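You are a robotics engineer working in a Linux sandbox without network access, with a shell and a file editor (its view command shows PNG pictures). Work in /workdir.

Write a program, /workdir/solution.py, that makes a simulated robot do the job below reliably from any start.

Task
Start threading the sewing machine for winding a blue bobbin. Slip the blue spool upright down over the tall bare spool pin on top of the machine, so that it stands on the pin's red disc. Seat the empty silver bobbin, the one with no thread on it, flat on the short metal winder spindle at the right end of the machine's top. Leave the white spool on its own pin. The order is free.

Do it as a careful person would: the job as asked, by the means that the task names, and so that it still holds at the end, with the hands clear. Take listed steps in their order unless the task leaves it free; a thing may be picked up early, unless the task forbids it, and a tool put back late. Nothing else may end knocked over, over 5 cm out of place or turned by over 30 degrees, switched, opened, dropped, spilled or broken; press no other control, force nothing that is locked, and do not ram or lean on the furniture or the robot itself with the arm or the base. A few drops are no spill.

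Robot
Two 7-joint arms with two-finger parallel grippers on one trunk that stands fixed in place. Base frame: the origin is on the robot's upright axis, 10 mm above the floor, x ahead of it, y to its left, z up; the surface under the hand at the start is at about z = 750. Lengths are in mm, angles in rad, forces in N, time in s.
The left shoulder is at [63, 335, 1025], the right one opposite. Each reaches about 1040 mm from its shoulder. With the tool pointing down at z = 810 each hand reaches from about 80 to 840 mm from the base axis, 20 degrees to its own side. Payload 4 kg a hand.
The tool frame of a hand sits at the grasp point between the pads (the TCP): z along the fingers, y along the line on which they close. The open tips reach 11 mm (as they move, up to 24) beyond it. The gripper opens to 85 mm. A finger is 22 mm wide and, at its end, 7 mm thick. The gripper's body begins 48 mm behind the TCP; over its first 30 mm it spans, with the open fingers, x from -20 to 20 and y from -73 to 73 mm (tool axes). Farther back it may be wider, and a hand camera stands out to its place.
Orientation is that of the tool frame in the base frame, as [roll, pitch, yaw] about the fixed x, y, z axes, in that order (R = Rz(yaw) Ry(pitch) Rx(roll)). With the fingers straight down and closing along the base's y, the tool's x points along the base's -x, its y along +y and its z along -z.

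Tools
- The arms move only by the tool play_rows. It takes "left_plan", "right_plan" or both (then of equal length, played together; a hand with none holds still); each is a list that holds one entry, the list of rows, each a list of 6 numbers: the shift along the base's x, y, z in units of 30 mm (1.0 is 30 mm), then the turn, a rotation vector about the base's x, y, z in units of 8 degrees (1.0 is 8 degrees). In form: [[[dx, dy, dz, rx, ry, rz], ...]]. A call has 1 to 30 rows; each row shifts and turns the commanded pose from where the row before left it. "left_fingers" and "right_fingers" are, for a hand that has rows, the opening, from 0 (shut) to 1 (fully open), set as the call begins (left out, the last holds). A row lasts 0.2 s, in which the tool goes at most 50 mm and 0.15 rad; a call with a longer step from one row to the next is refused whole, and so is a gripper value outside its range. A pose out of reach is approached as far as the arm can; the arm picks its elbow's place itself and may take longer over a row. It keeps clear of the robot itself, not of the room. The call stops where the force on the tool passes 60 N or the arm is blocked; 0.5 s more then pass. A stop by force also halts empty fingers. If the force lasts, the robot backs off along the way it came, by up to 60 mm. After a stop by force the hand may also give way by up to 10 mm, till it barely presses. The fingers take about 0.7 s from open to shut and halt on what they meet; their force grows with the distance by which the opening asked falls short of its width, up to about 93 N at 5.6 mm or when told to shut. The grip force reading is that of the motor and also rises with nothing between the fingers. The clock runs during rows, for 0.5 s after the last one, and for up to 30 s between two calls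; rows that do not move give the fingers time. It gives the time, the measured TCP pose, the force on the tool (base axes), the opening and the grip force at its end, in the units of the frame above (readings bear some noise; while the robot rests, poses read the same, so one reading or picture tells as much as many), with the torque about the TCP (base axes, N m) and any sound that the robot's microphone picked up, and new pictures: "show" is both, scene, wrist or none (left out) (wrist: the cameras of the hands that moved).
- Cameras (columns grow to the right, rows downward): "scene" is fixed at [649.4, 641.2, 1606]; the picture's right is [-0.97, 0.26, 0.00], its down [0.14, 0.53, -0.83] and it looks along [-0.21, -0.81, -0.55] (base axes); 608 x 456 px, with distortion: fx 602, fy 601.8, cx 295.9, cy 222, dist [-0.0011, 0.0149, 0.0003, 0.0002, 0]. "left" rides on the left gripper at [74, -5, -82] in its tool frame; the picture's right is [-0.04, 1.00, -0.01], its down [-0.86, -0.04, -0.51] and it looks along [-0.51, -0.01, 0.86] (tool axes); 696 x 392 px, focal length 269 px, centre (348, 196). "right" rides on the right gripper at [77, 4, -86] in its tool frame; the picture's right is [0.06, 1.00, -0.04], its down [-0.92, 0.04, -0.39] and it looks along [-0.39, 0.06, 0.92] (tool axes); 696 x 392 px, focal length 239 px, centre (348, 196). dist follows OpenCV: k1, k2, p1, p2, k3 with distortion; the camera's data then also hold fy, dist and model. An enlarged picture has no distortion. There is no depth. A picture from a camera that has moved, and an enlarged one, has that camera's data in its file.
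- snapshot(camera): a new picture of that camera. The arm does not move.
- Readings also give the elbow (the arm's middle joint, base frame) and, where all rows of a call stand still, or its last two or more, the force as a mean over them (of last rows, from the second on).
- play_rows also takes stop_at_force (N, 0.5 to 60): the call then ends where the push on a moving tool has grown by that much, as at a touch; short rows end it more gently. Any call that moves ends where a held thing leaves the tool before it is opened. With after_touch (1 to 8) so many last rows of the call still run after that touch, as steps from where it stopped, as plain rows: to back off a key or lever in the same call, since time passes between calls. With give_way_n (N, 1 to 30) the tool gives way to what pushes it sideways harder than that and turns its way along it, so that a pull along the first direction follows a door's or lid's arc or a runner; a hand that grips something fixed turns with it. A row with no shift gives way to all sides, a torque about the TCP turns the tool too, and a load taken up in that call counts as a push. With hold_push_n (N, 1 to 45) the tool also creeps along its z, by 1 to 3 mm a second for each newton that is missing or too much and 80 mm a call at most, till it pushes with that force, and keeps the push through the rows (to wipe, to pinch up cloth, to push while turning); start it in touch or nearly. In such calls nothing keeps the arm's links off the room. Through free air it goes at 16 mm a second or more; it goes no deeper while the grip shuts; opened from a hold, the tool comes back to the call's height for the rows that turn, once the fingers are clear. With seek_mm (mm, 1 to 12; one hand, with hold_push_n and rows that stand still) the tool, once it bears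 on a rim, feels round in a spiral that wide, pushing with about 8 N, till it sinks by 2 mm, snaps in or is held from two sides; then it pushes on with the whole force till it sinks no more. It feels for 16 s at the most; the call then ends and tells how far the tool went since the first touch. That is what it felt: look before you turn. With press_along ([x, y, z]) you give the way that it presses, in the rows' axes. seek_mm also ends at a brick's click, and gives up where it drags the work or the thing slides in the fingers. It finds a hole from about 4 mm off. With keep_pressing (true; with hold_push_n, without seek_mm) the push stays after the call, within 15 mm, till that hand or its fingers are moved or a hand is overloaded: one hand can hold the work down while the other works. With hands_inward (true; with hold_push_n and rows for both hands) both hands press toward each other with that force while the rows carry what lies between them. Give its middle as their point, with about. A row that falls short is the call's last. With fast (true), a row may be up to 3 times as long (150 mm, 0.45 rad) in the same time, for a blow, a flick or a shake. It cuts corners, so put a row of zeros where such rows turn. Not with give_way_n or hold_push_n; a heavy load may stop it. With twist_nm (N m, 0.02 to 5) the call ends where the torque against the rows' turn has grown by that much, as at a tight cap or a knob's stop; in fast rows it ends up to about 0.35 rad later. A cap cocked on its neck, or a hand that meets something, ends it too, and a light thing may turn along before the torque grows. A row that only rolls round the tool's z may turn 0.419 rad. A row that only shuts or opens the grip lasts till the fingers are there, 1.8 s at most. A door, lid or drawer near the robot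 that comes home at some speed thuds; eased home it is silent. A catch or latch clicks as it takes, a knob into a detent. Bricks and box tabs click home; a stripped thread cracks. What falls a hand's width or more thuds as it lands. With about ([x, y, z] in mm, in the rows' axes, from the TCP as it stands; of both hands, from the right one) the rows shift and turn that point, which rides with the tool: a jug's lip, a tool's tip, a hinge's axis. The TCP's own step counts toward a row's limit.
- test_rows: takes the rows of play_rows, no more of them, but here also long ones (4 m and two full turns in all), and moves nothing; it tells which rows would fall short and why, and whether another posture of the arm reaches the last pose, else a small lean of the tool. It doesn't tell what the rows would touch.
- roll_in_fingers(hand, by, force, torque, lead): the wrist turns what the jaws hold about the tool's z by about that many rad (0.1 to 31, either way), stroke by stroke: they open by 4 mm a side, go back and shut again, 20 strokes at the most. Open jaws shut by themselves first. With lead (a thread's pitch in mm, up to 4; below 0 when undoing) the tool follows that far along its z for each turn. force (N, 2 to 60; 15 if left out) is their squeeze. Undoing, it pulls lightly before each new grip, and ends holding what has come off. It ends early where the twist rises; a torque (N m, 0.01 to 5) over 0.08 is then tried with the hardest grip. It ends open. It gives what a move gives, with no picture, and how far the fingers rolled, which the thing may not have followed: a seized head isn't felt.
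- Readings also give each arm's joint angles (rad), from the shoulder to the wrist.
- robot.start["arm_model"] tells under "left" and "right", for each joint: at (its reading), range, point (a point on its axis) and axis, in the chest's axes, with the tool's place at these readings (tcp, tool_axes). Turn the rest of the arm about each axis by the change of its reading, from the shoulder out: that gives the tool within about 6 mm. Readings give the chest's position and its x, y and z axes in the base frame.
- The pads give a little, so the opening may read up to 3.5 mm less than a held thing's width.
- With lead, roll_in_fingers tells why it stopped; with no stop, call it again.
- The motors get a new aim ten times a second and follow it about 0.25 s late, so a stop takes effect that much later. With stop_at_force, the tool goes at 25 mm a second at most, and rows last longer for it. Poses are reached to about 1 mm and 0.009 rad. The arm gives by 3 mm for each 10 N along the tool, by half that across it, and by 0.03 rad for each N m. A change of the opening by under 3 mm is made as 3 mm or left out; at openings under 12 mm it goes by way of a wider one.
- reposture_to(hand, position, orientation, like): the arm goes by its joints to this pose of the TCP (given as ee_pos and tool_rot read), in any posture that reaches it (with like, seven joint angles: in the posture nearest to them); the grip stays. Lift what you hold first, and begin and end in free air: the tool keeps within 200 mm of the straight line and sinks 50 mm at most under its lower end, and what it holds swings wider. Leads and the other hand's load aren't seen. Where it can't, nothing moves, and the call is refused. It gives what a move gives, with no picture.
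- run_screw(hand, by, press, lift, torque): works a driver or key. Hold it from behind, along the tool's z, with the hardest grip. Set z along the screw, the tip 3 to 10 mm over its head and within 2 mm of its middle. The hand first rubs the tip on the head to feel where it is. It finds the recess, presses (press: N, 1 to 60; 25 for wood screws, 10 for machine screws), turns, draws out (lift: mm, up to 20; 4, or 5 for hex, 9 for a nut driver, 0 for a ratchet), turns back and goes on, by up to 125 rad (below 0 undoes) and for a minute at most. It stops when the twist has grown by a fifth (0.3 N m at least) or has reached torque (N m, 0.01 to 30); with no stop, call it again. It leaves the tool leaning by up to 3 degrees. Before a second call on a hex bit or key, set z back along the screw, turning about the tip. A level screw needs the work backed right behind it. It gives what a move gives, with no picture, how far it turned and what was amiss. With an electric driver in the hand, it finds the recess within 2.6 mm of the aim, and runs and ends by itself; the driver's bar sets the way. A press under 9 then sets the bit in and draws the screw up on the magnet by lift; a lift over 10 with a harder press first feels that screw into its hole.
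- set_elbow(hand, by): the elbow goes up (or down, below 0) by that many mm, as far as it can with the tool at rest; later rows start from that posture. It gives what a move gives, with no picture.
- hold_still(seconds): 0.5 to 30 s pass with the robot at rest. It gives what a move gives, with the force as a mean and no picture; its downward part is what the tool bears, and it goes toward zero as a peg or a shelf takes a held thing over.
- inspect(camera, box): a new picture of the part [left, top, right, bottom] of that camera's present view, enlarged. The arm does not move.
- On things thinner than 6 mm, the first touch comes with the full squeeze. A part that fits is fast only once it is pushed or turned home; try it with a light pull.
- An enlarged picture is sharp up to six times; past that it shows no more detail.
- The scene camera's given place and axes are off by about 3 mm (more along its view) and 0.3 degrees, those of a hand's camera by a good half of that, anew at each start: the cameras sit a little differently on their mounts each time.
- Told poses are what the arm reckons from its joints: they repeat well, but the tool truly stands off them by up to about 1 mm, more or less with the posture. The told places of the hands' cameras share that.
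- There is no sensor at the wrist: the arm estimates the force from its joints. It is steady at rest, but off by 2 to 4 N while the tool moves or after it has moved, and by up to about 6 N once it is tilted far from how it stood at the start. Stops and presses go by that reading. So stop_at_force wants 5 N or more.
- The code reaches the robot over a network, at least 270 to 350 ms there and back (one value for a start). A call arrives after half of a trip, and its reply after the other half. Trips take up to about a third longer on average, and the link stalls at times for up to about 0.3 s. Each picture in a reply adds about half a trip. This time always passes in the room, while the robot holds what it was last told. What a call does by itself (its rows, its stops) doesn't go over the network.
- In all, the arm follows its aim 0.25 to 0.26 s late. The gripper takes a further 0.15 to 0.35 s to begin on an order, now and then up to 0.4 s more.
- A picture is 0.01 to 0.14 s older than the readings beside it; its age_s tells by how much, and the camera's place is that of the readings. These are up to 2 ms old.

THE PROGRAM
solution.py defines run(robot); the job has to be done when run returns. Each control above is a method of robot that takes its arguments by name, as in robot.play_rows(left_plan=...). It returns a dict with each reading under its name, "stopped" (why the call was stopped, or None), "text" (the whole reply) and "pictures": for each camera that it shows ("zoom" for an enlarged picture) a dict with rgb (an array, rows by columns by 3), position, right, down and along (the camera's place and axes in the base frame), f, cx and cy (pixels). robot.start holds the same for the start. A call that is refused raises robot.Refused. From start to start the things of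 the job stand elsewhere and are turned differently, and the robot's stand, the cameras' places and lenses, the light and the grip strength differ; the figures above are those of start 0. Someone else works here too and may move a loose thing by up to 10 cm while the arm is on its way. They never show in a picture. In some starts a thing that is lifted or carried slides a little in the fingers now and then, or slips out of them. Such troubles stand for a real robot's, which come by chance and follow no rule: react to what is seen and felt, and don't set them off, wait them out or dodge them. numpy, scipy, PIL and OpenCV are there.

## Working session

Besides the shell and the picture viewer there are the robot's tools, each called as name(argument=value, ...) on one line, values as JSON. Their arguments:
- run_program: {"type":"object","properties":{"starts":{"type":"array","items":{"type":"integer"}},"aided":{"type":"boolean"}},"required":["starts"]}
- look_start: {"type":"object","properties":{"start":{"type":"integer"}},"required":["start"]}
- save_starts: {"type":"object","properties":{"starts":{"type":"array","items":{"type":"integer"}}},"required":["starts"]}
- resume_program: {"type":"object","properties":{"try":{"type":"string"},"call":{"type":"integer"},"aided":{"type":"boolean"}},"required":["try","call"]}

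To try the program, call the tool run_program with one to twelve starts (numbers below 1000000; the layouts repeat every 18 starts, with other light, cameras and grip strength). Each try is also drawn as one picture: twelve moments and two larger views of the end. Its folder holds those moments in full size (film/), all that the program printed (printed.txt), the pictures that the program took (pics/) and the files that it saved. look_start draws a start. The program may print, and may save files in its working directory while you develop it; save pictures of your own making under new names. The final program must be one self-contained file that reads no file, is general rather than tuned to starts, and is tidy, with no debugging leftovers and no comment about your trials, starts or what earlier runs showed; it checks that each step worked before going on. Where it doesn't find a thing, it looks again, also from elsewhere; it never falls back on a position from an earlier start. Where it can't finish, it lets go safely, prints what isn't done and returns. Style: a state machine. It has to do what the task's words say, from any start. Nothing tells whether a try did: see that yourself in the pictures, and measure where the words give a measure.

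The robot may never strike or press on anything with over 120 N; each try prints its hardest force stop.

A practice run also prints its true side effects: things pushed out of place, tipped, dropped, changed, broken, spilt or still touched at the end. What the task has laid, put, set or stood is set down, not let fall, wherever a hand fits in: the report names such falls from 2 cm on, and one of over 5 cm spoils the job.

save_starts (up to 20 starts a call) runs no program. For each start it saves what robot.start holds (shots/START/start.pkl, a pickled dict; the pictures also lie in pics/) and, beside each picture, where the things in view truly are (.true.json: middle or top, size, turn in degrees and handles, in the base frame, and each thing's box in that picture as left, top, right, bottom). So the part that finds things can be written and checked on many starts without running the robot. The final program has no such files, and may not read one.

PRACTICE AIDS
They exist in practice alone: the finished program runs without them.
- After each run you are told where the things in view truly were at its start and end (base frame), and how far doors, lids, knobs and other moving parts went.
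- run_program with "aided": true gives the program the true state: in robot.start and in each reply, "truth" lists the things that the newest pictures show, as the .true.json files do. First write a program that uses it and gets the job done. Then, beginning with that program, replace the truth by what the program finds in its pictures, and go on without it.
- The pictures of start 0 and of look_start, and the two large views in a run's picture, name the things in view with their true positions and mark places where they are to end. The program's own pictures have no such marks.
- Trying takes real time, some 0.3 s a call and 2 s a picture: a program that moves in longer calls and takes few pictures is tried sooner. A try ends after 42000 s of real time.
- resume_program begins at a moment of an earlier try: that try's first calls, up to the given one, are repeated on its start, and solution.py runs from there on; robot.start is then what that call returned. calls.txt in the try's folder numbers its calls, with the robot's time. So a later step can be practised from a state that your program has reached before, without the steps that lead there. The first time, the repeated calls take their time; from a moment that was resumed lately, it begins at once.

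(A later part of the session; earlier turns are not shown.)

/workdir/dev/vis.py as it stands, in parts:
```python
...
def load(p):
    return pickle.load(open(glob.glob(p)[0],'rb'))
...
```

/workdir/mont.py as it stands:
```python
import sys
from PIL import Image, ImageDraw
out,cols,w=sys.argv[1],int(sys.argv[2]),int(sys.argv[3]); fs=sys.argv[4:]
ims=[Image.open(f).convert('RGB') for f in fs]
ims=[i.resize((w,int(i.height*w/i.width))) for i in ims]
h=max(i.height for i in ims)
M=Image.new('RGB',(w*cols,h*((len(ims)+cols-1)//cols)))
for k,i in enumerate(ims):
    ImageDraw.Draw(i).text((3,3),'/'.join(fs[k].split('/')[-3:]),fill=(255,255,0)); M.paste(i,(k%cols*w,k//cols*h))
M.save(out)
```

```bash
cd /workdir
python3 - <<'E'
import re
for s in range(1,9):
    L=open(f'runs/004_start{s}/log.txt').read().split('\n')
    for nm in ['thread spool','empty bobbin']:
        o=[]
        for l in L:
            m=re.match(r'INH (\w+) '+nm+r' \S+ (\[.*?\]) tilt (\S+) tool \[(.*?)\]',l)
            if m and m[1] in('hover','hover2'): o.append(m[2].replace('.0','').replace(' ',''))
            elif m and m[1] in ('grip','carry1','over','seek'): o.append(m[1][0]+':'+','.join(str(round(float(v))) for v in m[4].split())+'/'+m[3])
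        print(s,nm[-6:],' '.join(o))
E
grep -E 'since|touch|stopped' runs/004_start[12]/log.txt | cut -c1-170 | head -12
```

```text
1  spool [445,-28,781] [445,-28,781] g:-6,0,10/0 c:-7,0,10/1 o:-6,0,10/0 s:-7,0,10/1
1 bobbin [384,18,763] [384,18,763] g:-9,0,20/0 c:-9,0,19/1 o:-10,0,17/12 s:-10,0,17/6
2  spool [425,-103,787] [425,-103,787] g:-7,0,11/0 c:-8,0,11/1 o:-7,0,10/0 s:-7,-1,11/0
2 bobbin [422,-310,768] [422,-310,768] g:-11,0,24/0 c:-11,0,23/0 o:-10,-1,23/0 s:-11,0,23/0
3  spool [495,-23,783] [440,-68,783] g:-7,1,9/0 c:-6,1,9/0 o:-6,1,9/0 s:-6,0,9/0
3 bobbin [330,-97,765] [330,-97,765] g:-8,0,20/0 c:-9,0,20/0 o:-8,0,20/0 s:-8,0,20/1
4  spool [423,-65,786] [423,-65,786] g:-7,0,10/0 c:-7,0,10/0 o:-7,0,10/0 s:-6,0,10/0
4 bobbin [414,-194,768] [414,-194,768] g:-8,0,20/0 c:-7,1,20/0 o:-8,0,20/0 s:-7,0,20/0
5  spool [482,-21,781] [482,-21,781] g:-7,0,9/0 c:-7,0,10/0 o:-7,0,10/0 s:-7,0,10/0
5 bobbin [437,-72,762] [437,-72,762] g:-8,0,21/0 c:-8,0,21/1 o:-7,1,20/1 s:-7,0,19/1
6  spool [412,-78,789] [428,-129,789] g:-7,-1,10/0 c:-7,0,10/0 o:-7,0,9/0 s:-8,0,10/0
6 bobbin [305,-97,771] [305,-97,771] g:-7,0,20/0 c:-8,0,21/0 o:-9,0,20/0 s:-8,0,20/1
7  spool [452,-31,782] [452,-31,782] g:-7,0,10/1 c:-6,0,10/0 o:-7,0,9/0 s:-7,0,9/0
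7 bobbin [353,-32,764] [353,-32,764] g:-8,0,20/0 c:-8,0,19/0 o:-8,0,20/0 s:-9,0,19/0
8  spool [404,11,790] [404,11,790] g:-7,0,10/0 c:-6,0,10/0 o:-7,0,11/0 s:-7,0,10/0
8 bobbin [331,-41,772] [331,-41,772] g:-7,0,20/0 c:-8,0,20/0 o:-9,-1,19/0 s:-9,-1,19/1
runs/004_start1/log.txt:the right tool went since the first touch: [-0.6, -1.4, 0.0]
runs/004_start1/log.txt:t=73.5 right at [ 699.8  148.5 1085. ] err None rerr None F [-1.3, 1.4, 1.7] M [-0.04, -0.3, 0.18] open 25.5 ff 29.6 q [0.401, 0.759, -0.452, 0.94
runs/004_start1/log.txt:INH seek thread spool 73.5 [701.0, 150.0, 1073.0] tilt 1 tool [-6.86 -0.21 10.03] open 25.5 29.6 stopped in row 5 (right hand): it sank and bears 
runs/004_start1/log.txt:t=96.0 right at [386.8  13.3 782.8] err [-0.2  0.5  4.8] rerr [0.27 0.13 0.06] F [-1.9, 1.2, 1.5] M [-0.19, -0.48, 0.0] open 33.5 ff 0.3 q [-0.126
runs/004_start1/log.txt:INH touch empty bobbin 96.0 [384.0, 18.0, 763.0] tilt 0 tool [-7.78 -0.07 19.01] open 33.5 0.3 stopped in row 14 (right hand): the force on the to
runs/004_start1/log.txt:the right tool went since the first touch: [0.5, 0.4, -6.3]
runs/004_start1/log.txt:t=129.9 right at [ 671.3   80.2 1077.6] err None rerr None F [-1.2, -0.1, 2.6] M [0.05, -0.41, 0.17] open 18.8 ff 20.3 q [0.288, 0.661, -0.487, 1.
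runs/004_start1/log.txt:INH seek empty bobbin 129.9 [673.0, 82.0, 1058.0] tilt 6 tool [-9.94 -0.22 17.07] open 18.8 20.3 stopped in row 5 (right hand): it sank and bears 
runs/004_start2/log.txt:t=102.2 right at [ 424.7 -315.6  792.2] err [-0.3 -0.4  9.2] rerr [-0.31  0.11 -0.01] F [1.4, -0.3, 0.6] M [0.01, 0.04, 0.25] open 34.0 ff 0.1 q [
runs/004_start2/log.txt:INH touch empty bobbin 102.2 [422.0, -310.0, 768.0] tilt 0 tool [-10.1    0.36  22.85] open 34.0 0.1 stopped in row 8 (right hand): the force on t
runs/004_start2/log.txt:the right tool went since the first touch: [-0.5, -1.2, 0.0]
runs/004_start2/log.txt:t=128.2 right at [ 641.  -111.9 1087. ] err None rerr None F [1.4, 1.4, 2.2] M [0.0, 0.19, -0.17] open 19.1 ff 25.2 q [-0.276, 0.456, -0.689, 1.47
```

```bash
cd /workdir; grep 'INH.*bobbin' runs/004_start1/log.txt | cut -c1-125 | tail -9; python3 - <<'E'
import glob,cv2,numpy as np
rows=[]
for nm in ['bofar','boz','boopen','boheld','boover','bodonez','spheld']:
    r=[]
    for s in range(1,9):
        im=cv2.imread(sorted(glob.glob(f'runs/004_start{s}/x*_{nm}.png'))[0 if nm!='bodonez' else 1]); r.append(cv2.resize(im[:,152:544],(230,230),interpolation=cv2.INTER_AREA))
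    rows.append(np.hstack(r))
cv2.imwrite('/tmp/a.png',np.vstack(rows))
E
```

```text
INH grip empty bobbin 100.2 [384.0, 18.0, 763.0] tilt 0 tool [-8.71 -0.1  19.55] open 18.8 20.6 None []
INH carry0 empty bobbin 101.9 [381.0, 22.0, 813.0] tilt 0 tool [-8.06 -0.36 19.08] open 18.8 20.5 None []
INH carry1 empty bobbin 104.5 [382.0, 22.0, 941.0] tilt 1 tool [-8.93  0.43 19.05] open 18.8 20.7 None []
INH carry2 empty bobbin 107.1 [432.0, -126.0, 1112.0] tilt 8 tool [-9.06  0.28 17.93] open 18.8 19.8 None []
INH carry3 empty bobbin 111.1 [694.0, 73.0, 1111.0] tilt 12 tool [-10.27  -0.21  17.11] open 18.8 20.0 None []
INH carry4 empty bobbin 112.8 [695.0, 75.0, 1082.0] tilt 12 tool [-9.92  0.55 17.23] open 18.8 20.0 None []
INH over empty bobbin 114.8 [673.0, 82.0, 1076.0] tilt 12 tool [-9.82 -0.03 17.47] open 18.8 20.1 None []
INH seek empty bobbin 129.9 [673.0, 82.0, 1058.0] tilt 6 tool [-9.94 -0.22 17.07] open 18.8 20.3 stopped in row 5 (right hand
INH left empty bobbin 134.2 [673.0, 82.0, 1057.0] tilt 0 tool [-33.93  -1.05  49.45] open 28.5 0.0 None []Traceback (most recent call last):
  File "<stdin>", line 6, in <module>
IndexError: list index out of range
```

View /tmp/a.png

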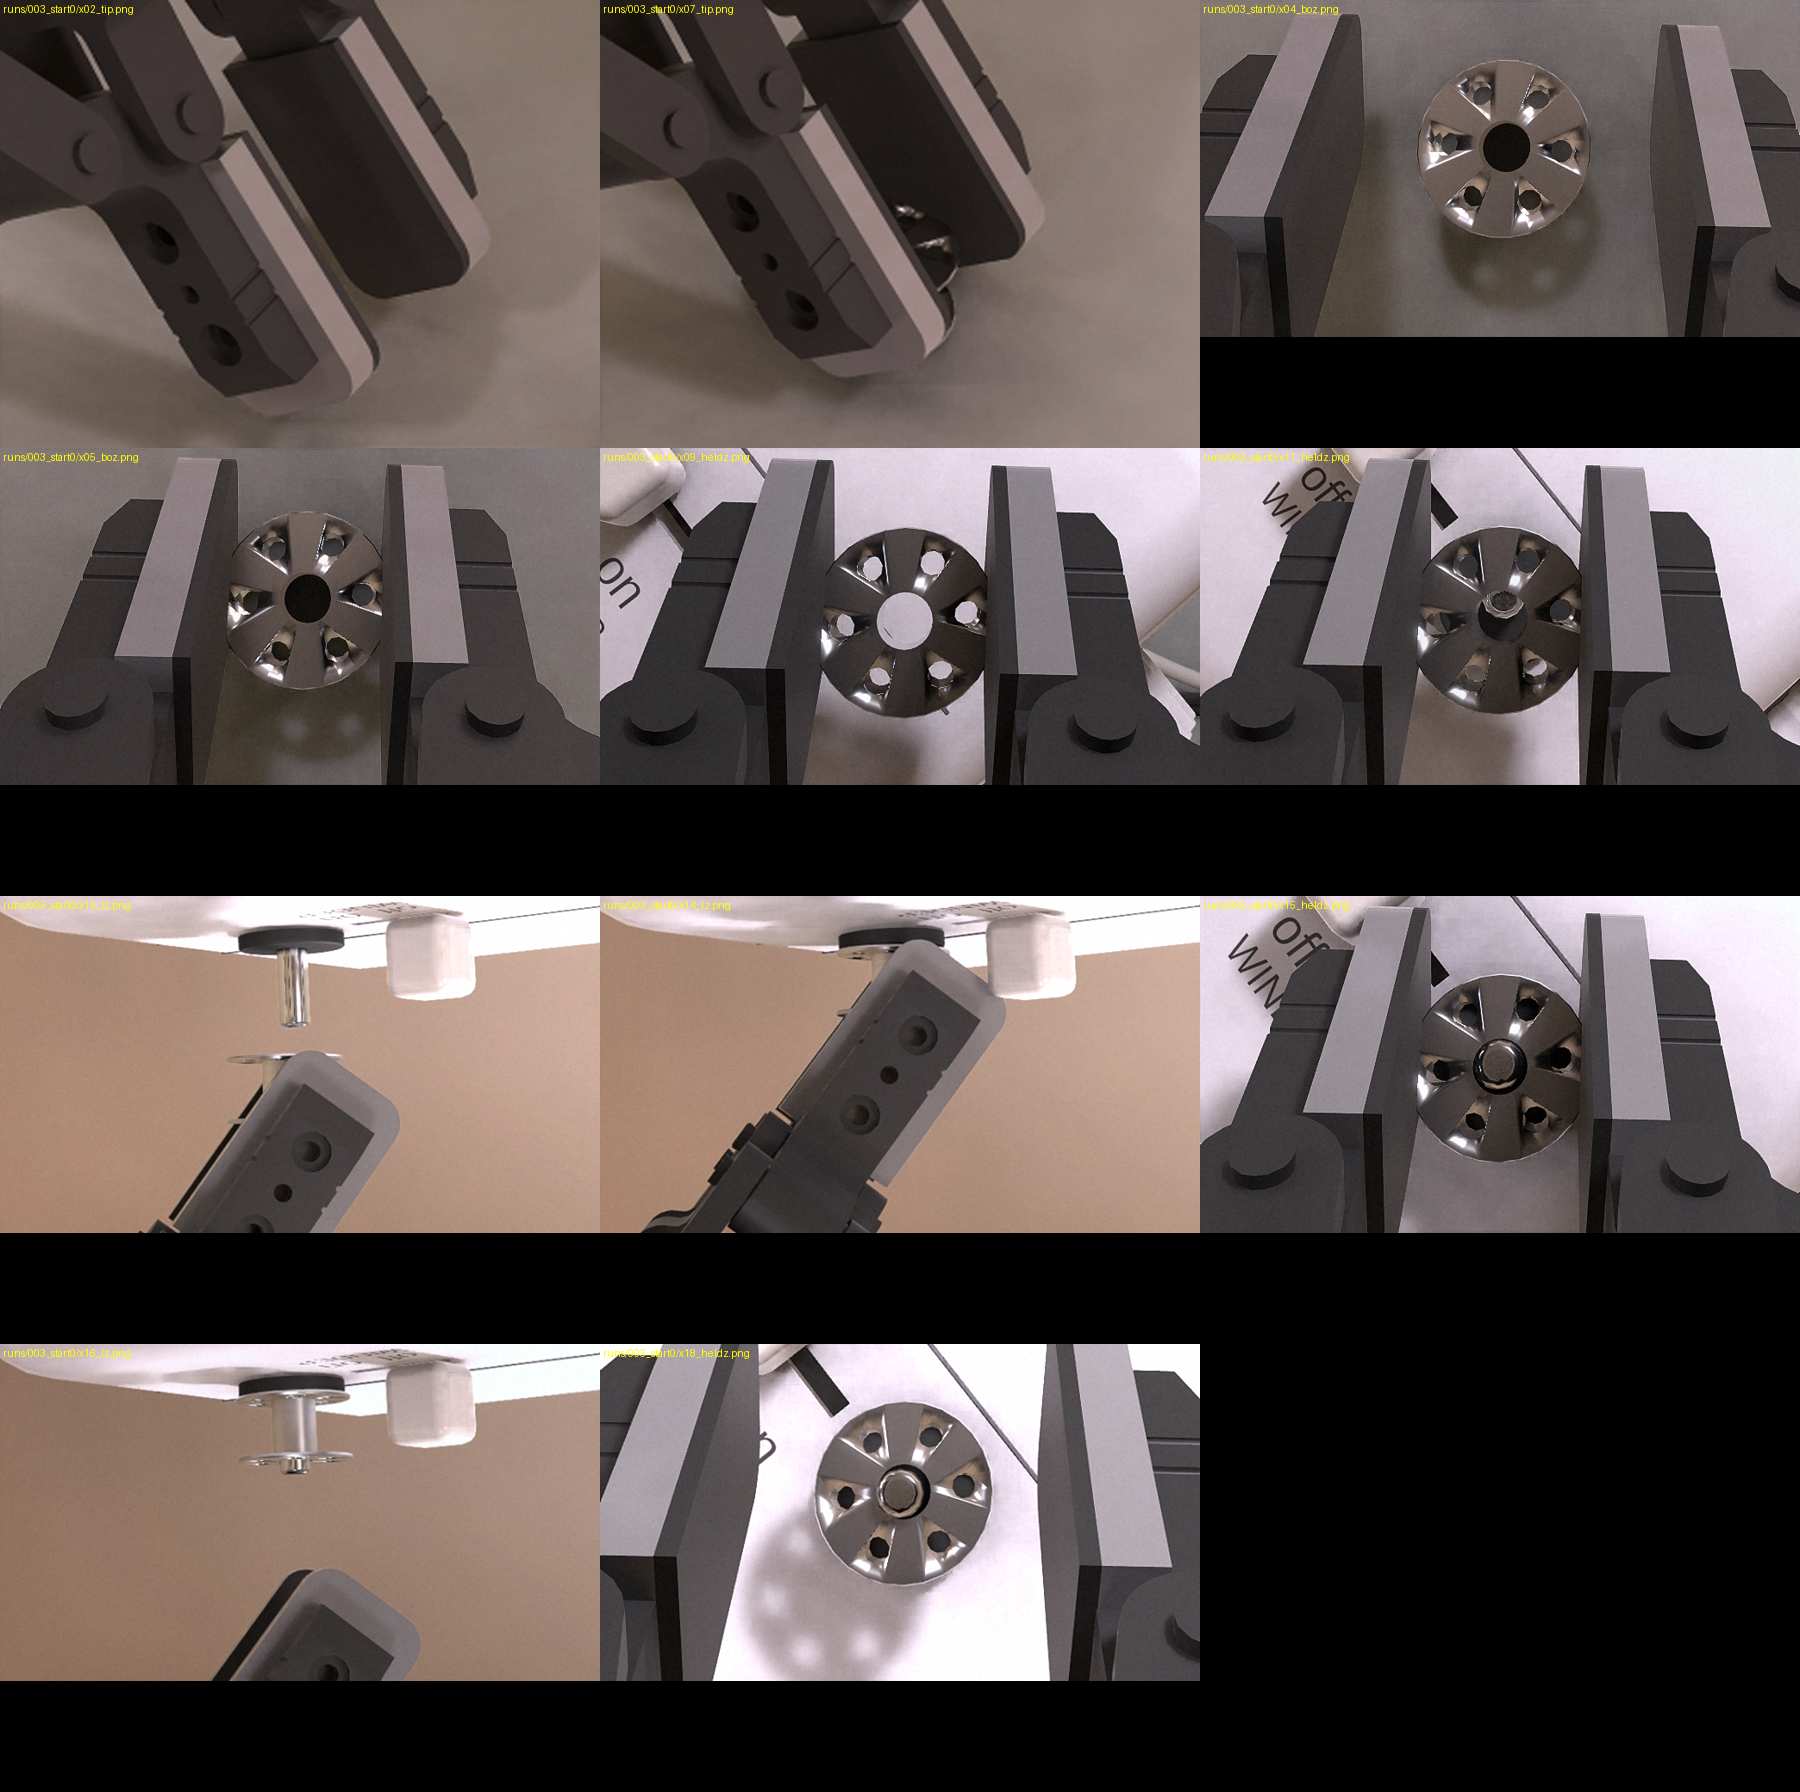

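```bash
cd /workdir; ls runs/004_start1 | tr '\n' ' '; ls runs/004_start1/pics | grep png | tr '\n' ' '; sed -n 5,8p runs/004_start1/calls.txt | cut -c1-200; du -sh runs/004_start1; df -h . | tail -1
```

```text
calls.txt film film.png log.txt pics printed.txt solution.py x01_msurvey.pkl x01_msurvey.png x02_mview.pkl x02_mview.png x03_redz.pkl x03_redz.png x04_blackz.pkl x04_blackz.png x05_mview.pkl x05_mview.png x06_redz.pkl x06_redz.png x07_blackz.pkl x07_blackz.png x08_mview.pkl x08_mview.png x09_redz.pkl x09_redz.png x10_mview.pkl x10_mview.png x11_redz.pkl x11_redz.png x12_blackz.pkl x12_blackz.png x13_tsurvey.pkl x13_tsurvey.png x14_sp.pkl x14_sp.png x15_spz.pkl x15_spz.png x16_sp.pkl x16_sp.png x17_spz.pkl x17_spz.png x18_sp.pkl x18_sp.png x19_spopen.pkl x19_spopen.png x20_spgrip.pkl x20_spgrip.png x21_spheld.pkl x21_spheld.png x22_spover.pkl x22_spover.png x23_spin.pkl x23_spin.png x24_spdone.pkl x24_spdone.png x25_spdonez.pkl x25_spdonez.png x26_bo.pkl x26_bo.png x27_boz.pkl x27_boz.png x28_bo.pkl x28_bo.png x29_boz.pkl x29_boz.png x30_bo.pkl x30_bo.png x31_boopen.pkl x31_boopen.png x32_bogrip.pkl x32_bogrip.png x33_boheld.pkl x33_boheld.png x34_boover.pkl x34_boover.png x35_boin.pkl x35_boin.png x36_bodone.pkl x36_bodone.png x37_bodonez.pkl x37_bodonez.png x38_bodone.pkl x38_bodone.png x39_bodonez.pkl x39_bodonez.png x40_spdonez.pkl x40_spdonez.png 000_left.png 000_right.png 000_scene.png 004_right.png 006_right.png 007_zoom.png 008_zoom.png 011_right.png 012_zoom.png 013_zoom.png 015_right.png 016_zoom.png 020_right.png 021_zoom.png 022_zoom.png 027_right.png 030_right.png 032_zoom.png 034_right.png 035_zoom.png 039_right.png 040_zoom.png 043_zoom.png 049_zoom.png 053_zoom.png 056_zoom.png 059_right.png 060_zoom.png 064_right.png 067_zoom.png 069_right.png 070_zoom.png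 077_right.png 078_zoom.png 080_zoom.png 088_zoom.png 091_zoom.png 094_zoom.png 097_right.png 098_zoom.png 101_right.png 102_zoom.png 103_zoom.png 5 14.8 s snapshot
6 15.2 s inspect
7 15.7 s inspect
8 18.2 s play_rows
68M	runs/004_start1
/dev/vda        252G  2.0G   80G   3% /
```

```bash
cd /workdir; grep -h refused runs/004_start*/log.txt | head -3; cat > sheet.py <<'E'
import glob,cv2,numpy as np,sys
def sheet(runs,names,px,out):
    rows=[]
    for nm,k in names:
        r=[]
        for d in runs:
            f=sorted(glob.glob(f'{d}/x*_{nm}.png'))
            r.append(cv2.resize(cv2.imread(f[k])[:,152:544],(px,px),interpolation=cv2.INTER_AREA) if len(f)>k else np.zeros((px,px,3),np.uint8))
        rows.append(np.hstack(r))
    cv2.imwrite(out,np.vstack(rows))
E
python3 -c "
from sheet import *
sheet(sorted(glob.glob('runs/004_*')),[('bofar',0),('boz',0),('boopen',0),('boheld',0),('bodonez',1),('spheld',0)],200,'/tmp/c.png')" && python3 mont.py /tmp/d.png 3 560 runs/004_start[123]/x*msurvey.png runs/004_start[125]/x*tsurvey.png
```

```text
refused [341, 398, 405, 392] 398 is not a number from 0 to 392
refused [332, 0, 370, 0] the box must be [left, top, right, bottom]
refused [377, 0, 439, -14] -14 is not a number from 0 to 392
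```

View /tmp/c.png

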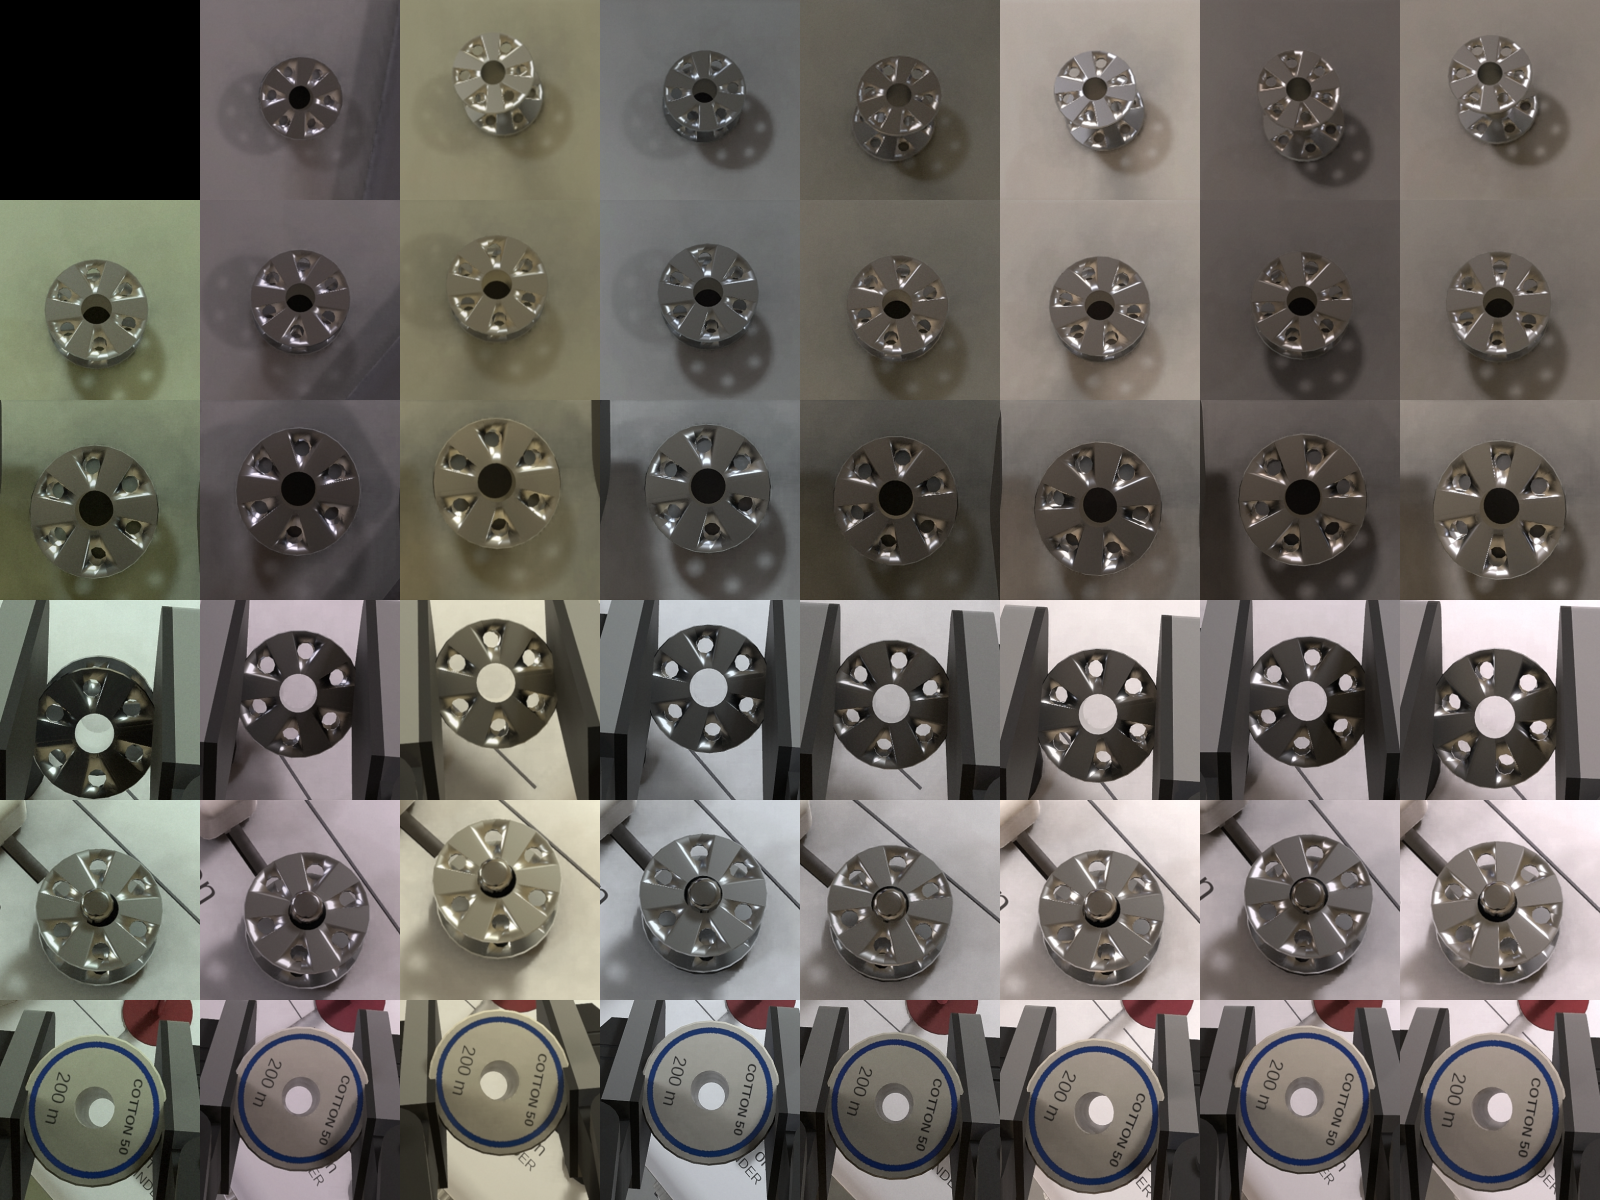

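View /tmp/d.png

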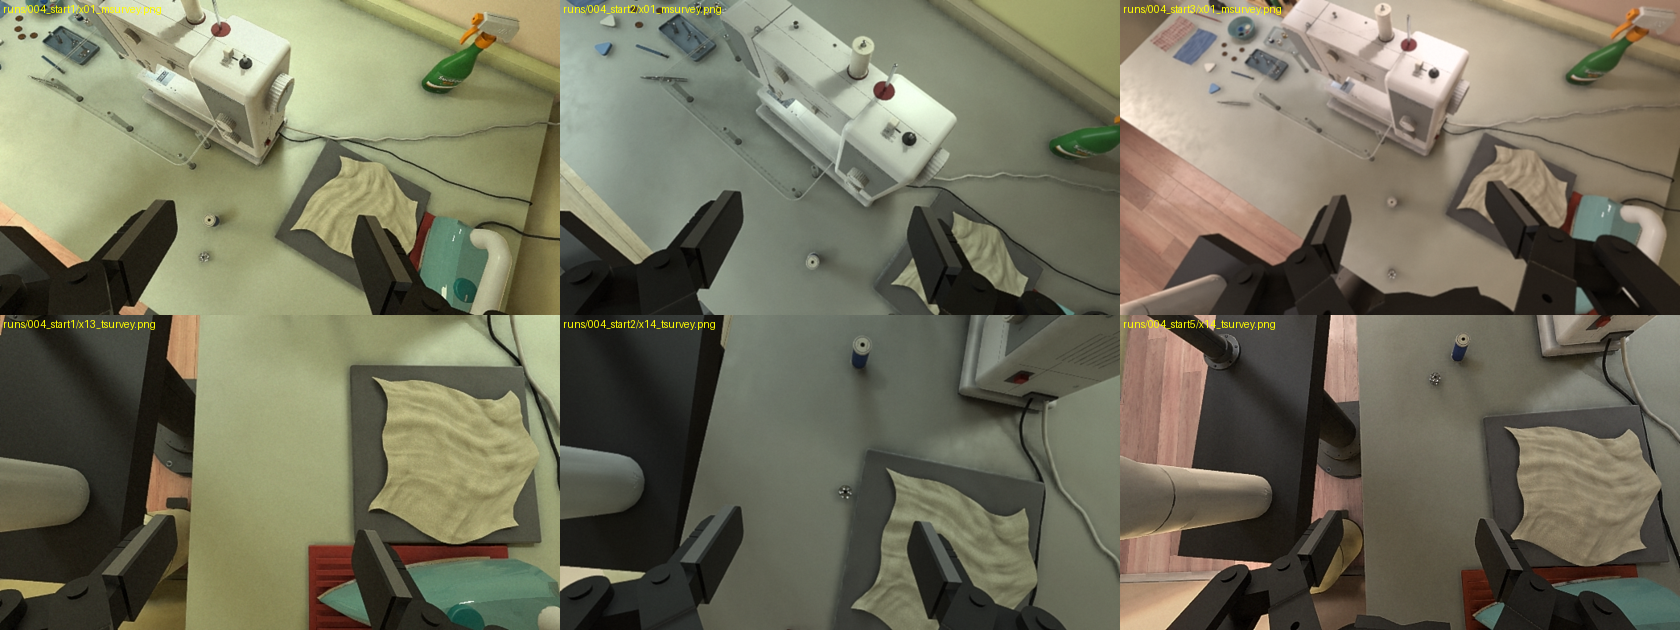

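```bash
cd /workdir
mkdir -p src; cat > src/a_head.py <<'E'
"""Put the blue spool on the sewing machine's spool pin and the empty bobbin on its winder.

The right hand does the work, leaning so that its camera looks straight down the bore of the
part it holds. Parts and seats are all found as circles in that one camera, so that most of
the camera's mounting error cancels between them. Lengths are in mm, angles in degrees.
"""
from dataclasses import dataclass

import cv2
import numpy as np
from scipy.optimize import least_squares
from scipy.spatial.transform import Rotation

UP = np.array([0.0, 0.0, 1.0])
LEVEL = np.eye(3)


@dataclass(frozen=True)
class Face:
    """A flat round face, as the camera sees it."""
    circles: tuple      # radii of the concentric edges by which it is recognised
    gauge: float        # radius of the edge that is measured
    outward: int        # +1: brighter outside that edge, -1: darker, 0: either
    skirt: float = 0.0  # height of the like-coloured side wall under that edge


RED_DISC = Face((15.0,), 15.0, +1, 1.0)
BLACK_DISC = Face((9.5,), 9.5, +1, 3.0)
SPOOL_TOP = Face((3.55, 10.6, 11.7), 10.6, -1)
BOBBIN_TOP = Face((3.05, 10.2), 3.05, 0)
BOBBIN_RIM = Face((10.2,), 10.2, 0)
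E
cat > src/b_vision.py <<'E'


# ---------------------------------------------------------------- geometry

def unit(vector):
    return vector / np.linalg.norm(vector, axis=-1, keepdims=True)


def heading(azimuth):
    return np.array([np.cos(np.radians(azimuth)), np.sin(np.radians(azimuth)), 0.0])


def turn(axis, angle):
    return Rotation.from_rotvec(np.asarray(axis) * np.radians(angle)).as_matrix()


def level_gap(a, b):
    return float(np.linalg.norm((a - b)[:2]))


def spokes(axes, count):
    """Unit vectors all round, in the plane of the first two of these axes."""
    angle = np.arange(count) * 2 * np.pi / count
    return np.outer(np.cos(angle), axes[:, 0]) + np.outer(np.sin(angle), axes[:, 1])


def grid(centre, half, step, axes=LEVEL):
    """Points that cover a square about the centre, rows along the second axis."""
    ticks = np.arange(-int(half / step), int(half / step) + 1) * step
    return centre + ticks[None, :, None] * axes[:, 0] + ticks[:, None, None] * axes[:, 1]


# ---------------------------------------------------------------- pictures

class View:
    """A picture with its camera."""

    def __init__(self, picture, shift=0.0):
        self.rgb = np.asarray(picture["rgb"], np.float32)
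        self.eye = np.asarray(picture["position"], float) + shift
        self.axes = np.column_stack([picture["right"], picture["down"], picture["along"]])
        self.focal = float(picture["f"])
        self.middle = np.array([picture["cx"], picture["cy"]], float)
        self.size = np.array(self.rgb.shape[1::-1])

    def project(self, points):
        local = (points - self.eye) @ self.axes
        return self.middle + self.focal * local[..., :2] / np.maximum(local[..., 2:], 1.0)

    def shows(self, points, margin=2):
        pixel = self.project(points)
        return np.all((pixel >= margin) & (pixel <= self.size - margin), axis=-1)

    def colours(self, points):
        """The colours at a two-dimensional array of points."""
        pixel = (self.project(points) - 0.5).astype(np.float32)
        return cv2.remap(self.rgb, pixel[..., 0], pixel[..., 1], cv2.INTER_LINEAR,
                         borderMode=cv2.BORDER_REPLICATE)

    def pixel_size(self, point):
        return float((point - self.eye) @ self.axes[:, 2]) / self.focal

    def cast(self, points, origin, normal=UP):
        """Where the lines of sight through these points meet a plane."""
        rays = points - self.eye
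        return self.eye + rays * np.asarray((origin - self.eye) @ normal / (rays @ normal))[..., None]


@dataclass
class Sighting:
    """A circle in one picture: its centre and radius hold for the plane that was assumed."""
    view: View
    centre: np.ndarray
    radius: float

    def centre_for(self, radius):
        return self.view.eye + (self.centre - self.view.eye) * radius / self.radius

    def radius_at(self, centre):
        eye = self.view.eye
        return self.radius * np.linalg.norm(centre - eye) / np.linalg.norm(self.centre - eye)


def edge_field(colours):
    """Edge directions as doubled angles, of length near 1 wherever an edge stands above the grain."""
    tone = cv2.GaussianBlur(np.sqrt(colours + 4), (0, 0), 0.7)
    gx, gy = cv2.Sobel(tone, cv2.CV_32F, 1, 0), cv2.Sobel(tone, cv2.CV_32F, 0, 1)
    power = (gx * gx + gy * gy).sum(2)
    weight = 1 / (power + 6 * np.percentile(power, 35) + 0.5)
    return (gx * gx - gy * gy).sum(2) * weight, 2 * (gx * gy).sum(2) * weight


def circle_evidence(field, radius):
    """For each place, the share of a circle about it (radius in pixels) that lies on fitting edges."""
    reach = int(radius) + 3
    y, x = np.mgrid[-reach:reach + 1, -reach:reach + 1]
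    band = np.exp(-0.5 * ((np.hypot(x, y) - radius) / 0.6) ** 2)
    band /= band.sum()
    angle = 2 * np.arctan2(y, x)
    return sum(cv2.filter2D(part, -1, (band * wave(angle)).astype(np.float32),
                            borderType=cv2.BORDER_CONSTANT)
               for part, wave in zip(field, (np.cos, np.sin)))


def match_face(view, face, near, reach, axes=LEVEL):
    """The best place for the face within reach of a point: evidence, centre and apparent scale."""
    step = max(max(face.circles) / 45, 0.8 * view.pixel_size(near))
    points = grid(near, reach + 1.2 * max(face.circles), step, axes)
    shown = view.shows(points)
    field = [part * shown for part in edge_field(view.colours(points))]
    allowed = np.abs((points - near) @ axes).max(2) <= reach
    best = (-1.0, near, 1.0)
    for scale in np.arange(0.88, 1.125, step / max(face.circles)):
        shares = [circle_evidence(field, scale * radius / step) for radius in face.circles]
        evidence = allowed * (np.mean(shares, 0) + np.min(shares, 0)) / 2
        index = np.unravel_index(evidence.argmax(), evidence.shape)
        if evidence[index] > best[0]:
            best = (float(evidence[index]), points[index], scale)
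    return best


def trace_circle(view, face, centre, radius, axes=LEVEL):
    """Fit the face's gauge edge closely. Gives the sighting and the share of the edge that fits."""
    out = spokes(axes, 120)
    design = np.column_stack([out @ axes[:, :2], np.ones(len(out))])
    foot = view.cast(centre - face.skirt * axes[:, 2] + radius * out, centre, axes[:, 2])
    skirt = np.maximum(((foot - centre) * out).sum(1) - radius, 0)
    grain = max(0.07, 0.7 * view.pixel_size(centre))
    for reach in (0.8 + skirt.max(), 0.6, 0.4):
        offsets = np.arange(-reach - 0.3, reach + 0.3, 0.02)
        points = centre + out[:, None] * (radius + skirt[:, None] + offsets)[..., None]
        tone = cv2.GaussianBlur(view.colours(points)[..., :2].mean(2), (0, 0), grain / 0.02, sigmaY=0.7)
        slope = np.gradient(tone, axis=1)
        slope = slope * face.outward if face.outward else np.abs(slope)
        edge = offsets[np.where(np.abs(offsets) <= reach, slope, -np.inf).argmax(1)]
        fit = least_squares(lambda p: design @ p - edge, np.zeros(3), loss="cauchy", f_scale=grain)
        centre, radius = centre + axes[:, :2] @ fit.x[:2], radius + fit.x[2]
    return Sighting(view, centre, radius), float(np.mean(np.abs(fit.fun) < 2.5 * grain))


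def blueness(colours):
    return (colours[..., 2] - colours[..., :2].max(-1)) / (colours[..., 2] + 12)


def sight_face(view, face, near, reach, axes=LEVEL, least=0.4):
    """The face as a sighting, if it shows within reach of a point."""
    evidence, centre, scale = match_face(view, face, near, reach, axes)
    if evidence < least:
        return None
    sighting, share = trace_circle(view, face, centre, scale * face.gauge, axes)
    trace("sight", face.gauge, round(evidence, 2), round(share, 2), sighting.centre, round(sighting.radius, 2))
    if face is SPOOL_TOP:
        ring = sighting.centre + 1.05 * sighting.radius * spokes(axes, 36)
        if np.median(blueness(view.colours(ring[None]))) < 0.05:
            return None
    return sighting if share >= 0.4 else None


def ray_misses(sightings, point, mount=np.zeros(3)):
    """How far the point lies off each line of sight, with the camera shifted along its own axes."""
    return np.concatenate([np.cross(unit(s.centre - s.view.eye), point - s.view.eye - s.view.axes @ mount)
                           for s in sightings])


def triangulate(sightings):
    """The point where the lines of sight meet, and by how much they miss it."""
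    fit = least_squares(lambda point: ray_misses(sightings, point), sightings[-1].centre)
    return fit.x, float(np.abs(fit.fun).max())


def blobs(mask, points, least):
    """The mask's connected patches of at least that many pixels, each as its mask and its points."""
    count, labels, stats, _ = cv2.connectedComponentsWithStats(mask.astype(np.uint8))
    return [(labels == k, points[labels == k]) for k in range(1, count) if stats[k, cv2.CC_STAT_AREA] >= least]


def morph(image, operation, width):
    return cv2.morphologyEx(image, operation, cv2.getStructuringElement(cv2.MORPH_ELLIPSE, (width, width)))


def spot_discs(view, height):
    """Rough places of the red and the black disc: a pair of dark spots on a bright ground."""
    points = grid(np.array([view.eye[0] + 150, view.eye[1], height]), 380, 1.0)
    colours = view.colours(points)
    ground = morph(colours.astype(np.uint8), cv2.MORPH_CLOSE, 45).astype(np.float32)
    shade = (colours + 1) / (ground + 1)
    shown = view.shows(points)
    bright = ground[..., 1] > np.percentile(colours[shown][:, 1], 50)
    redness = shade[..., 0] / shade[..., 1]
    found = []
    for mask, face in (((redness > 1.5) & (shade[..., 1] < 0.6), RED_DISC),
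                       ((redness < 1.4) & (shade[..., 1] < 0.45), BLACK_DISC)):
        mask = morph((mask & shown & bright).astype(np.uint8), cv2.MORPH_OPEN, 3)
        mask = morph(morph(mask, cv2.MORPH_CLOSE, 9), cv2.MORPH_OPEN, 11)
        area = np.pi * face.gauge ** 2
        found.append([patch.mean(0) for _, patch in blobs(mask, points, 0.5 * area)
                      if np.linalg.norm(patch - patch.mean(0), axis=1).max() < 1.9 * face.gauge])
    pairs = [(abs(level_gap(red, black) - np.linalg.norm(WINDER_PLACE)), red, black)
             for red in found[0] for black in found[1]]
    return [(red, black) for miss, red, black in sorted(pairs, key=lambda pair: pair[0]) if miss < 12]
E
cat > dev/t1.py <<'E'
import sys,glob,pickle,time; sys.path.insert(0,'/workdir/dev')
WINDER_PLACE=[-34,-66,0]; LOG=[]
def trace(*a): LOG.append(a)
exec(open('/workdir/src/a_head.py').read()+open('/workdir/src/b_vision.py').read())
np.set_printoptions(precision=1,suppress=True,linewidth=200)
def L(d,n): return [pickle.load(open(f,'rb')) for f in sorted(glob.glob(f'{d}/x*_{n}.pkl'))]
def tr(rep,n): return [np.array(t.get('centre',t.get('top'))) for t in rep['truth'] if t['name']==n][0]
for d in sorted(glob.glob('/workdir/runs/004_*')):
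    pic,rep,_=L(d,'msurvey')[0]; pin,wi=tr(rep,'right spool pin'),tr(rep,'bobbin winder')
    t=time.time(); v=View(pic); o=[(v.cast(a,pin)-pin,v.cast(b,wi)-wi) for a,b in spot_discs(v,1045)]
    print(d[-1],o,round(time.time()-t,1)); S=[]
    for n,f,P in (('redz',RED_DISC,pin),('blackz',BLACK_DISC,wi)):
        LOG.clear(); s=[sight_face(View(p),f,P,8,least=.3) for p,_,_ in L(d,n)]; n0=len(s); s=[a for a in s if a]; S.append(s); X,m=triangulate(s)
        print('  ',n,n0,[(a[2],a[3]) for a in LOG],X-P,round(m,2),np.round([a.radius_at(X) for a in s],2).tolist())
    fit=least_squares(lambda p:np.r_[ray_misses(S[0],p[:3],p[6:]),ray_misses(S[1],p[3:6],p[6:]),p[6:]*0.1],np.r_[pin,wi,0,0,0]); m=fit.x[6:]
    o=[]
    for n,f,nm,h in (('spz',SPOOL_TOP,'thread spool',24),('boz',BOBBIN_TOP,'empty bobbin',5.85)):
        R=L(d,n); P=tr(R[-1][1],nm)+h*UP; LOG.clear()
        for k in (0,1):
            s=[sight_face(View(p,k*View(p).axes@m),f,P,10) for p,_,_ in R]; X,ms=triangulate(s); o+=[X-P]
        o+=[[(a[2],a[3]) for a in LOG[:2]],round(float(s[1].radius_at(X)),2)]
    print('   mount',m,round(abs(fit.fun[:-3]).max(),2),*o)
E
python3 dev/t1.py
```

```text
1 [(array([-3.1, -1.4,  0. ]), array([-3. , -0.7,  0. ]))] 0.2
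   redz 4 [(0.91, 0.95), (0.87, 0.93), (0.98, 0.93), (0.86, 0.94)] [-1.  -0.8 -0.2] 0.44 [14.92, 14.86, 14.97, 14.88]
   blackz 3 [(0.98, 1.0), (0.98, 1.0), (0.97, 1.0)] [-0.9 -0.4 -1.6] 0.2 [9.51, 9.52, 9.56]
   mount [ 0.6 -0.7  0.1] 0.17 [-0.9 -1.5  1.4] [-0.5 -0.6  1.5] [(0.99, 1.0), (0.98, 1.0)] 10.47 [-0.  -1.7  0.5] [ 0.1 -0.7  0.6] [(0.85, 0.96), (0.89, 1.0)] 2.81
2 [(array([-2.5, -1. ,  0. ]), array([-3.1, -0.4,  0. ]))] 0.2
   redz 4 [(0.9, 0.93), (0.88, 0.97), (0.98, 0.96), (0.87, 0.96)] [ 0.4 -0.5 -1.3] 0.62 [14.76, 14.72, 14.79, 14.68]
   blackz 4 [(0.98, 1.0), (0.98, 1.0), (0.98, 1.0)] [ 0.3 -0.2  2. ] 0.05 [9.15, 9.17, 9.09]
   mount [-0.3  0.9 -1.9] 0.2 [-0.4  0.7 -2.2] [-0.4 -0.7 -0.7] [(0.99, 1.0), (0.99, 1.0)] 10.45 [-1.   1.4 -3.8] [-0.7  0.2 -2.1] [(0.84, 0.98), (0.89, 1.0)] 2.83
3 [(array([2.5, 3. , 0. ]), array([2.5, 3.2, 0. ]))] 0.2
   redz 4 [(0.89, 0.93), (0.88, 0.96), (0.98, 0.96), (0.87, 0.94)] [1.8 2.  3. ] 1.25 [14.72, 14.67, 14.71, 14.6]
   blackz 4 [(0.99, 1.0), (0.98, 1.0), (0.49, 0.69), (0.99, 1.0)] [3.  3.2 3.6] 1.29 [9.26, 9.27, 9.29, 9.23]Traceback (most recent call last):
  File "/workdir/dev/t1.py", line 20, in <module>
    s=[sight_face(View(p,k*View(p).axes@m),f,P,10) for p,_,_ in R]; X,ms=triangulate(s); o+=[X-P]
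                                                                         ~~~~~~~~~~~^^^
  File "<string>", line 198, in triangulate
AttributeError: 'NoneType' object has no attribute 'centre'
```

```bash
cd /workdir; sed -i 's/for p,_,_ in R\]; X,ms=triangulate(s); o+=\[X-P\]/for p,_,_ in R]; s=[a for a in s if a]; X,ms=triangulate(s); o+=[X-P]/; s/s\[1\].radius_at/s[-1].radius_at/; s/print(.  .,n,n0,\[(a\[2\],a\[3\]) for a in LOG\],/print("  ",n,/' dev/t1.py; python3 dev/t1.py | tail -24 | sed 's/array//g'
```

```text
1 [(([-3.1, -1.4,  0. ]), ([-3. , -0.7,  0. ]))] 0.2
   redz [-1.  -0.8 -0.2] 0.44 [14.92, 14.86, 14.97, 14.88]
   blackz [-0.9 -0.4 -1.6] 0.2 [9.51, 9.52, 9.56]
   mount [ 0.6 -0.7  0.1] 0.17 [-0.9 -1.5  1.4] [-0.5 -0.6  1.5] [(0.99, 1.0), (0.98, 1.0)] 10.47 [-0.  -1.7  0.5] [ 0.1 -0.7  0.6] [(0.85, 0.96), (0.89, 1.0)] 2.81
2 [(([-2.5, -1. ,  0. ]), ([-3.1, -0.4,  0. ]))] 0.2
   redz [ 0.4 -0.5 -1.3] 0.62 [14.76, 14.72, 14.79, 14.68]
   blackz [ 0.3 -0.2  2. ] 0.05 [9.15, 9.17, 9.09]
   mount [-0.3  0.9 -1.9] 0.2 [-0.4  0.7 -2.2] [-0.4 -0.7 -0.7] [(0.99, 1.0), (0.99, 1.0)] 10.45 [-1.   1.4 -3.8] [-0.7  0.2 -2.1] [(0.84, 0.98), (0.89, 1.0)] 2.83
3 [(([2.5, 3. , 0. ]), ([2.5, 3.2, 0. ]))] 0.2
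   redz [1.8 2.  3. ] 1.25 [14.72, 14.67, 14.71, 14.6]
   blackz [3.  3.2 3.6] 1.29 [9.26, 9.27, 9.29, 9.23]Traceback (most recent call last):
  File "/workdir/dev/t1.py", line 20, in <module>
    s=[sight_face(View(p,k*View(p).axes@m),f,P,10) for p,_,_ in R]; s=[a for a in s if a]; X,ms=triangulate(s); o+=[X-P]
                                                                                                ~~~~~~~~~~~^^^
  File "<string>", line 198, in triangulate
IndexError: list index out of range
```

```bash
cd /workdir; sed -i "s/if t\['name'\]==n\]\[0\]/if t['name']==n and not (n=='thread spool' and t['centre'][2]>1000)][0]/; s/X,ms=triangulate(s); o+=/X,ms=triangulate(s) if s else print(LOG); o+=/" dev/t1.py; python3 dev/t1.py 2>&1| tail -n +12 | sed 's/array//g' | cut -c1-220
```

```text
[]
Traceback (most recent call last):
  File "/workdir/dev/t1.py", line 20, in <module>
    s=[sight_face(View(p,k*View(p).axes@m),f,P,10) for p,_,_ in R]; s=[a for a in s if a]; X,ms=triangulate(s) if s else print(LOG); o+=[X-P]
                                                                                           ^^^^
TypeError: cannot unpack non-iterable NoneType object
```

```bash
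cd /workdir; python3 mont.py /tmp/e.png 4 300 runs/004_start3/x*_spz.png runs/004_start3/x1[6-9]_sp.png; grep -E 'INH (hover|down)' runs/004_start3/log.txt | head -3 | cut -c1-100; python3 -c "
import pickle,glob
for f in sorted(glob.glob('runs/004_start3/x*_spz.pkl')): print([t['centre'] for t in pickle.load(open(f,'rb'))[1]['truth'] if t['name']=='thread spool'])"
```

```text
INH hover thread spool 38.9 [495.0, -23.0, 783.0] tilt 0 tool [-25.45   8.63 100.3 ] open 85.3 0.1 N
INH hover2 thread spool 41.9 [440.0, -68.0, 783.0] tilt 0 tool [-70.21 -61.91  22.42] open 50.5 0.1 
INH down thread spool 45.8 [440.0, -68.0, 783.0] tilt 0 tool [-6.96 -0.07  9.1 ] open 50.5 0.0 None 
[[495.0, -23.0, 783.0], [757.0, 90.0, 1075.0]]
[[440.0, -68.0, 783.0]]
```

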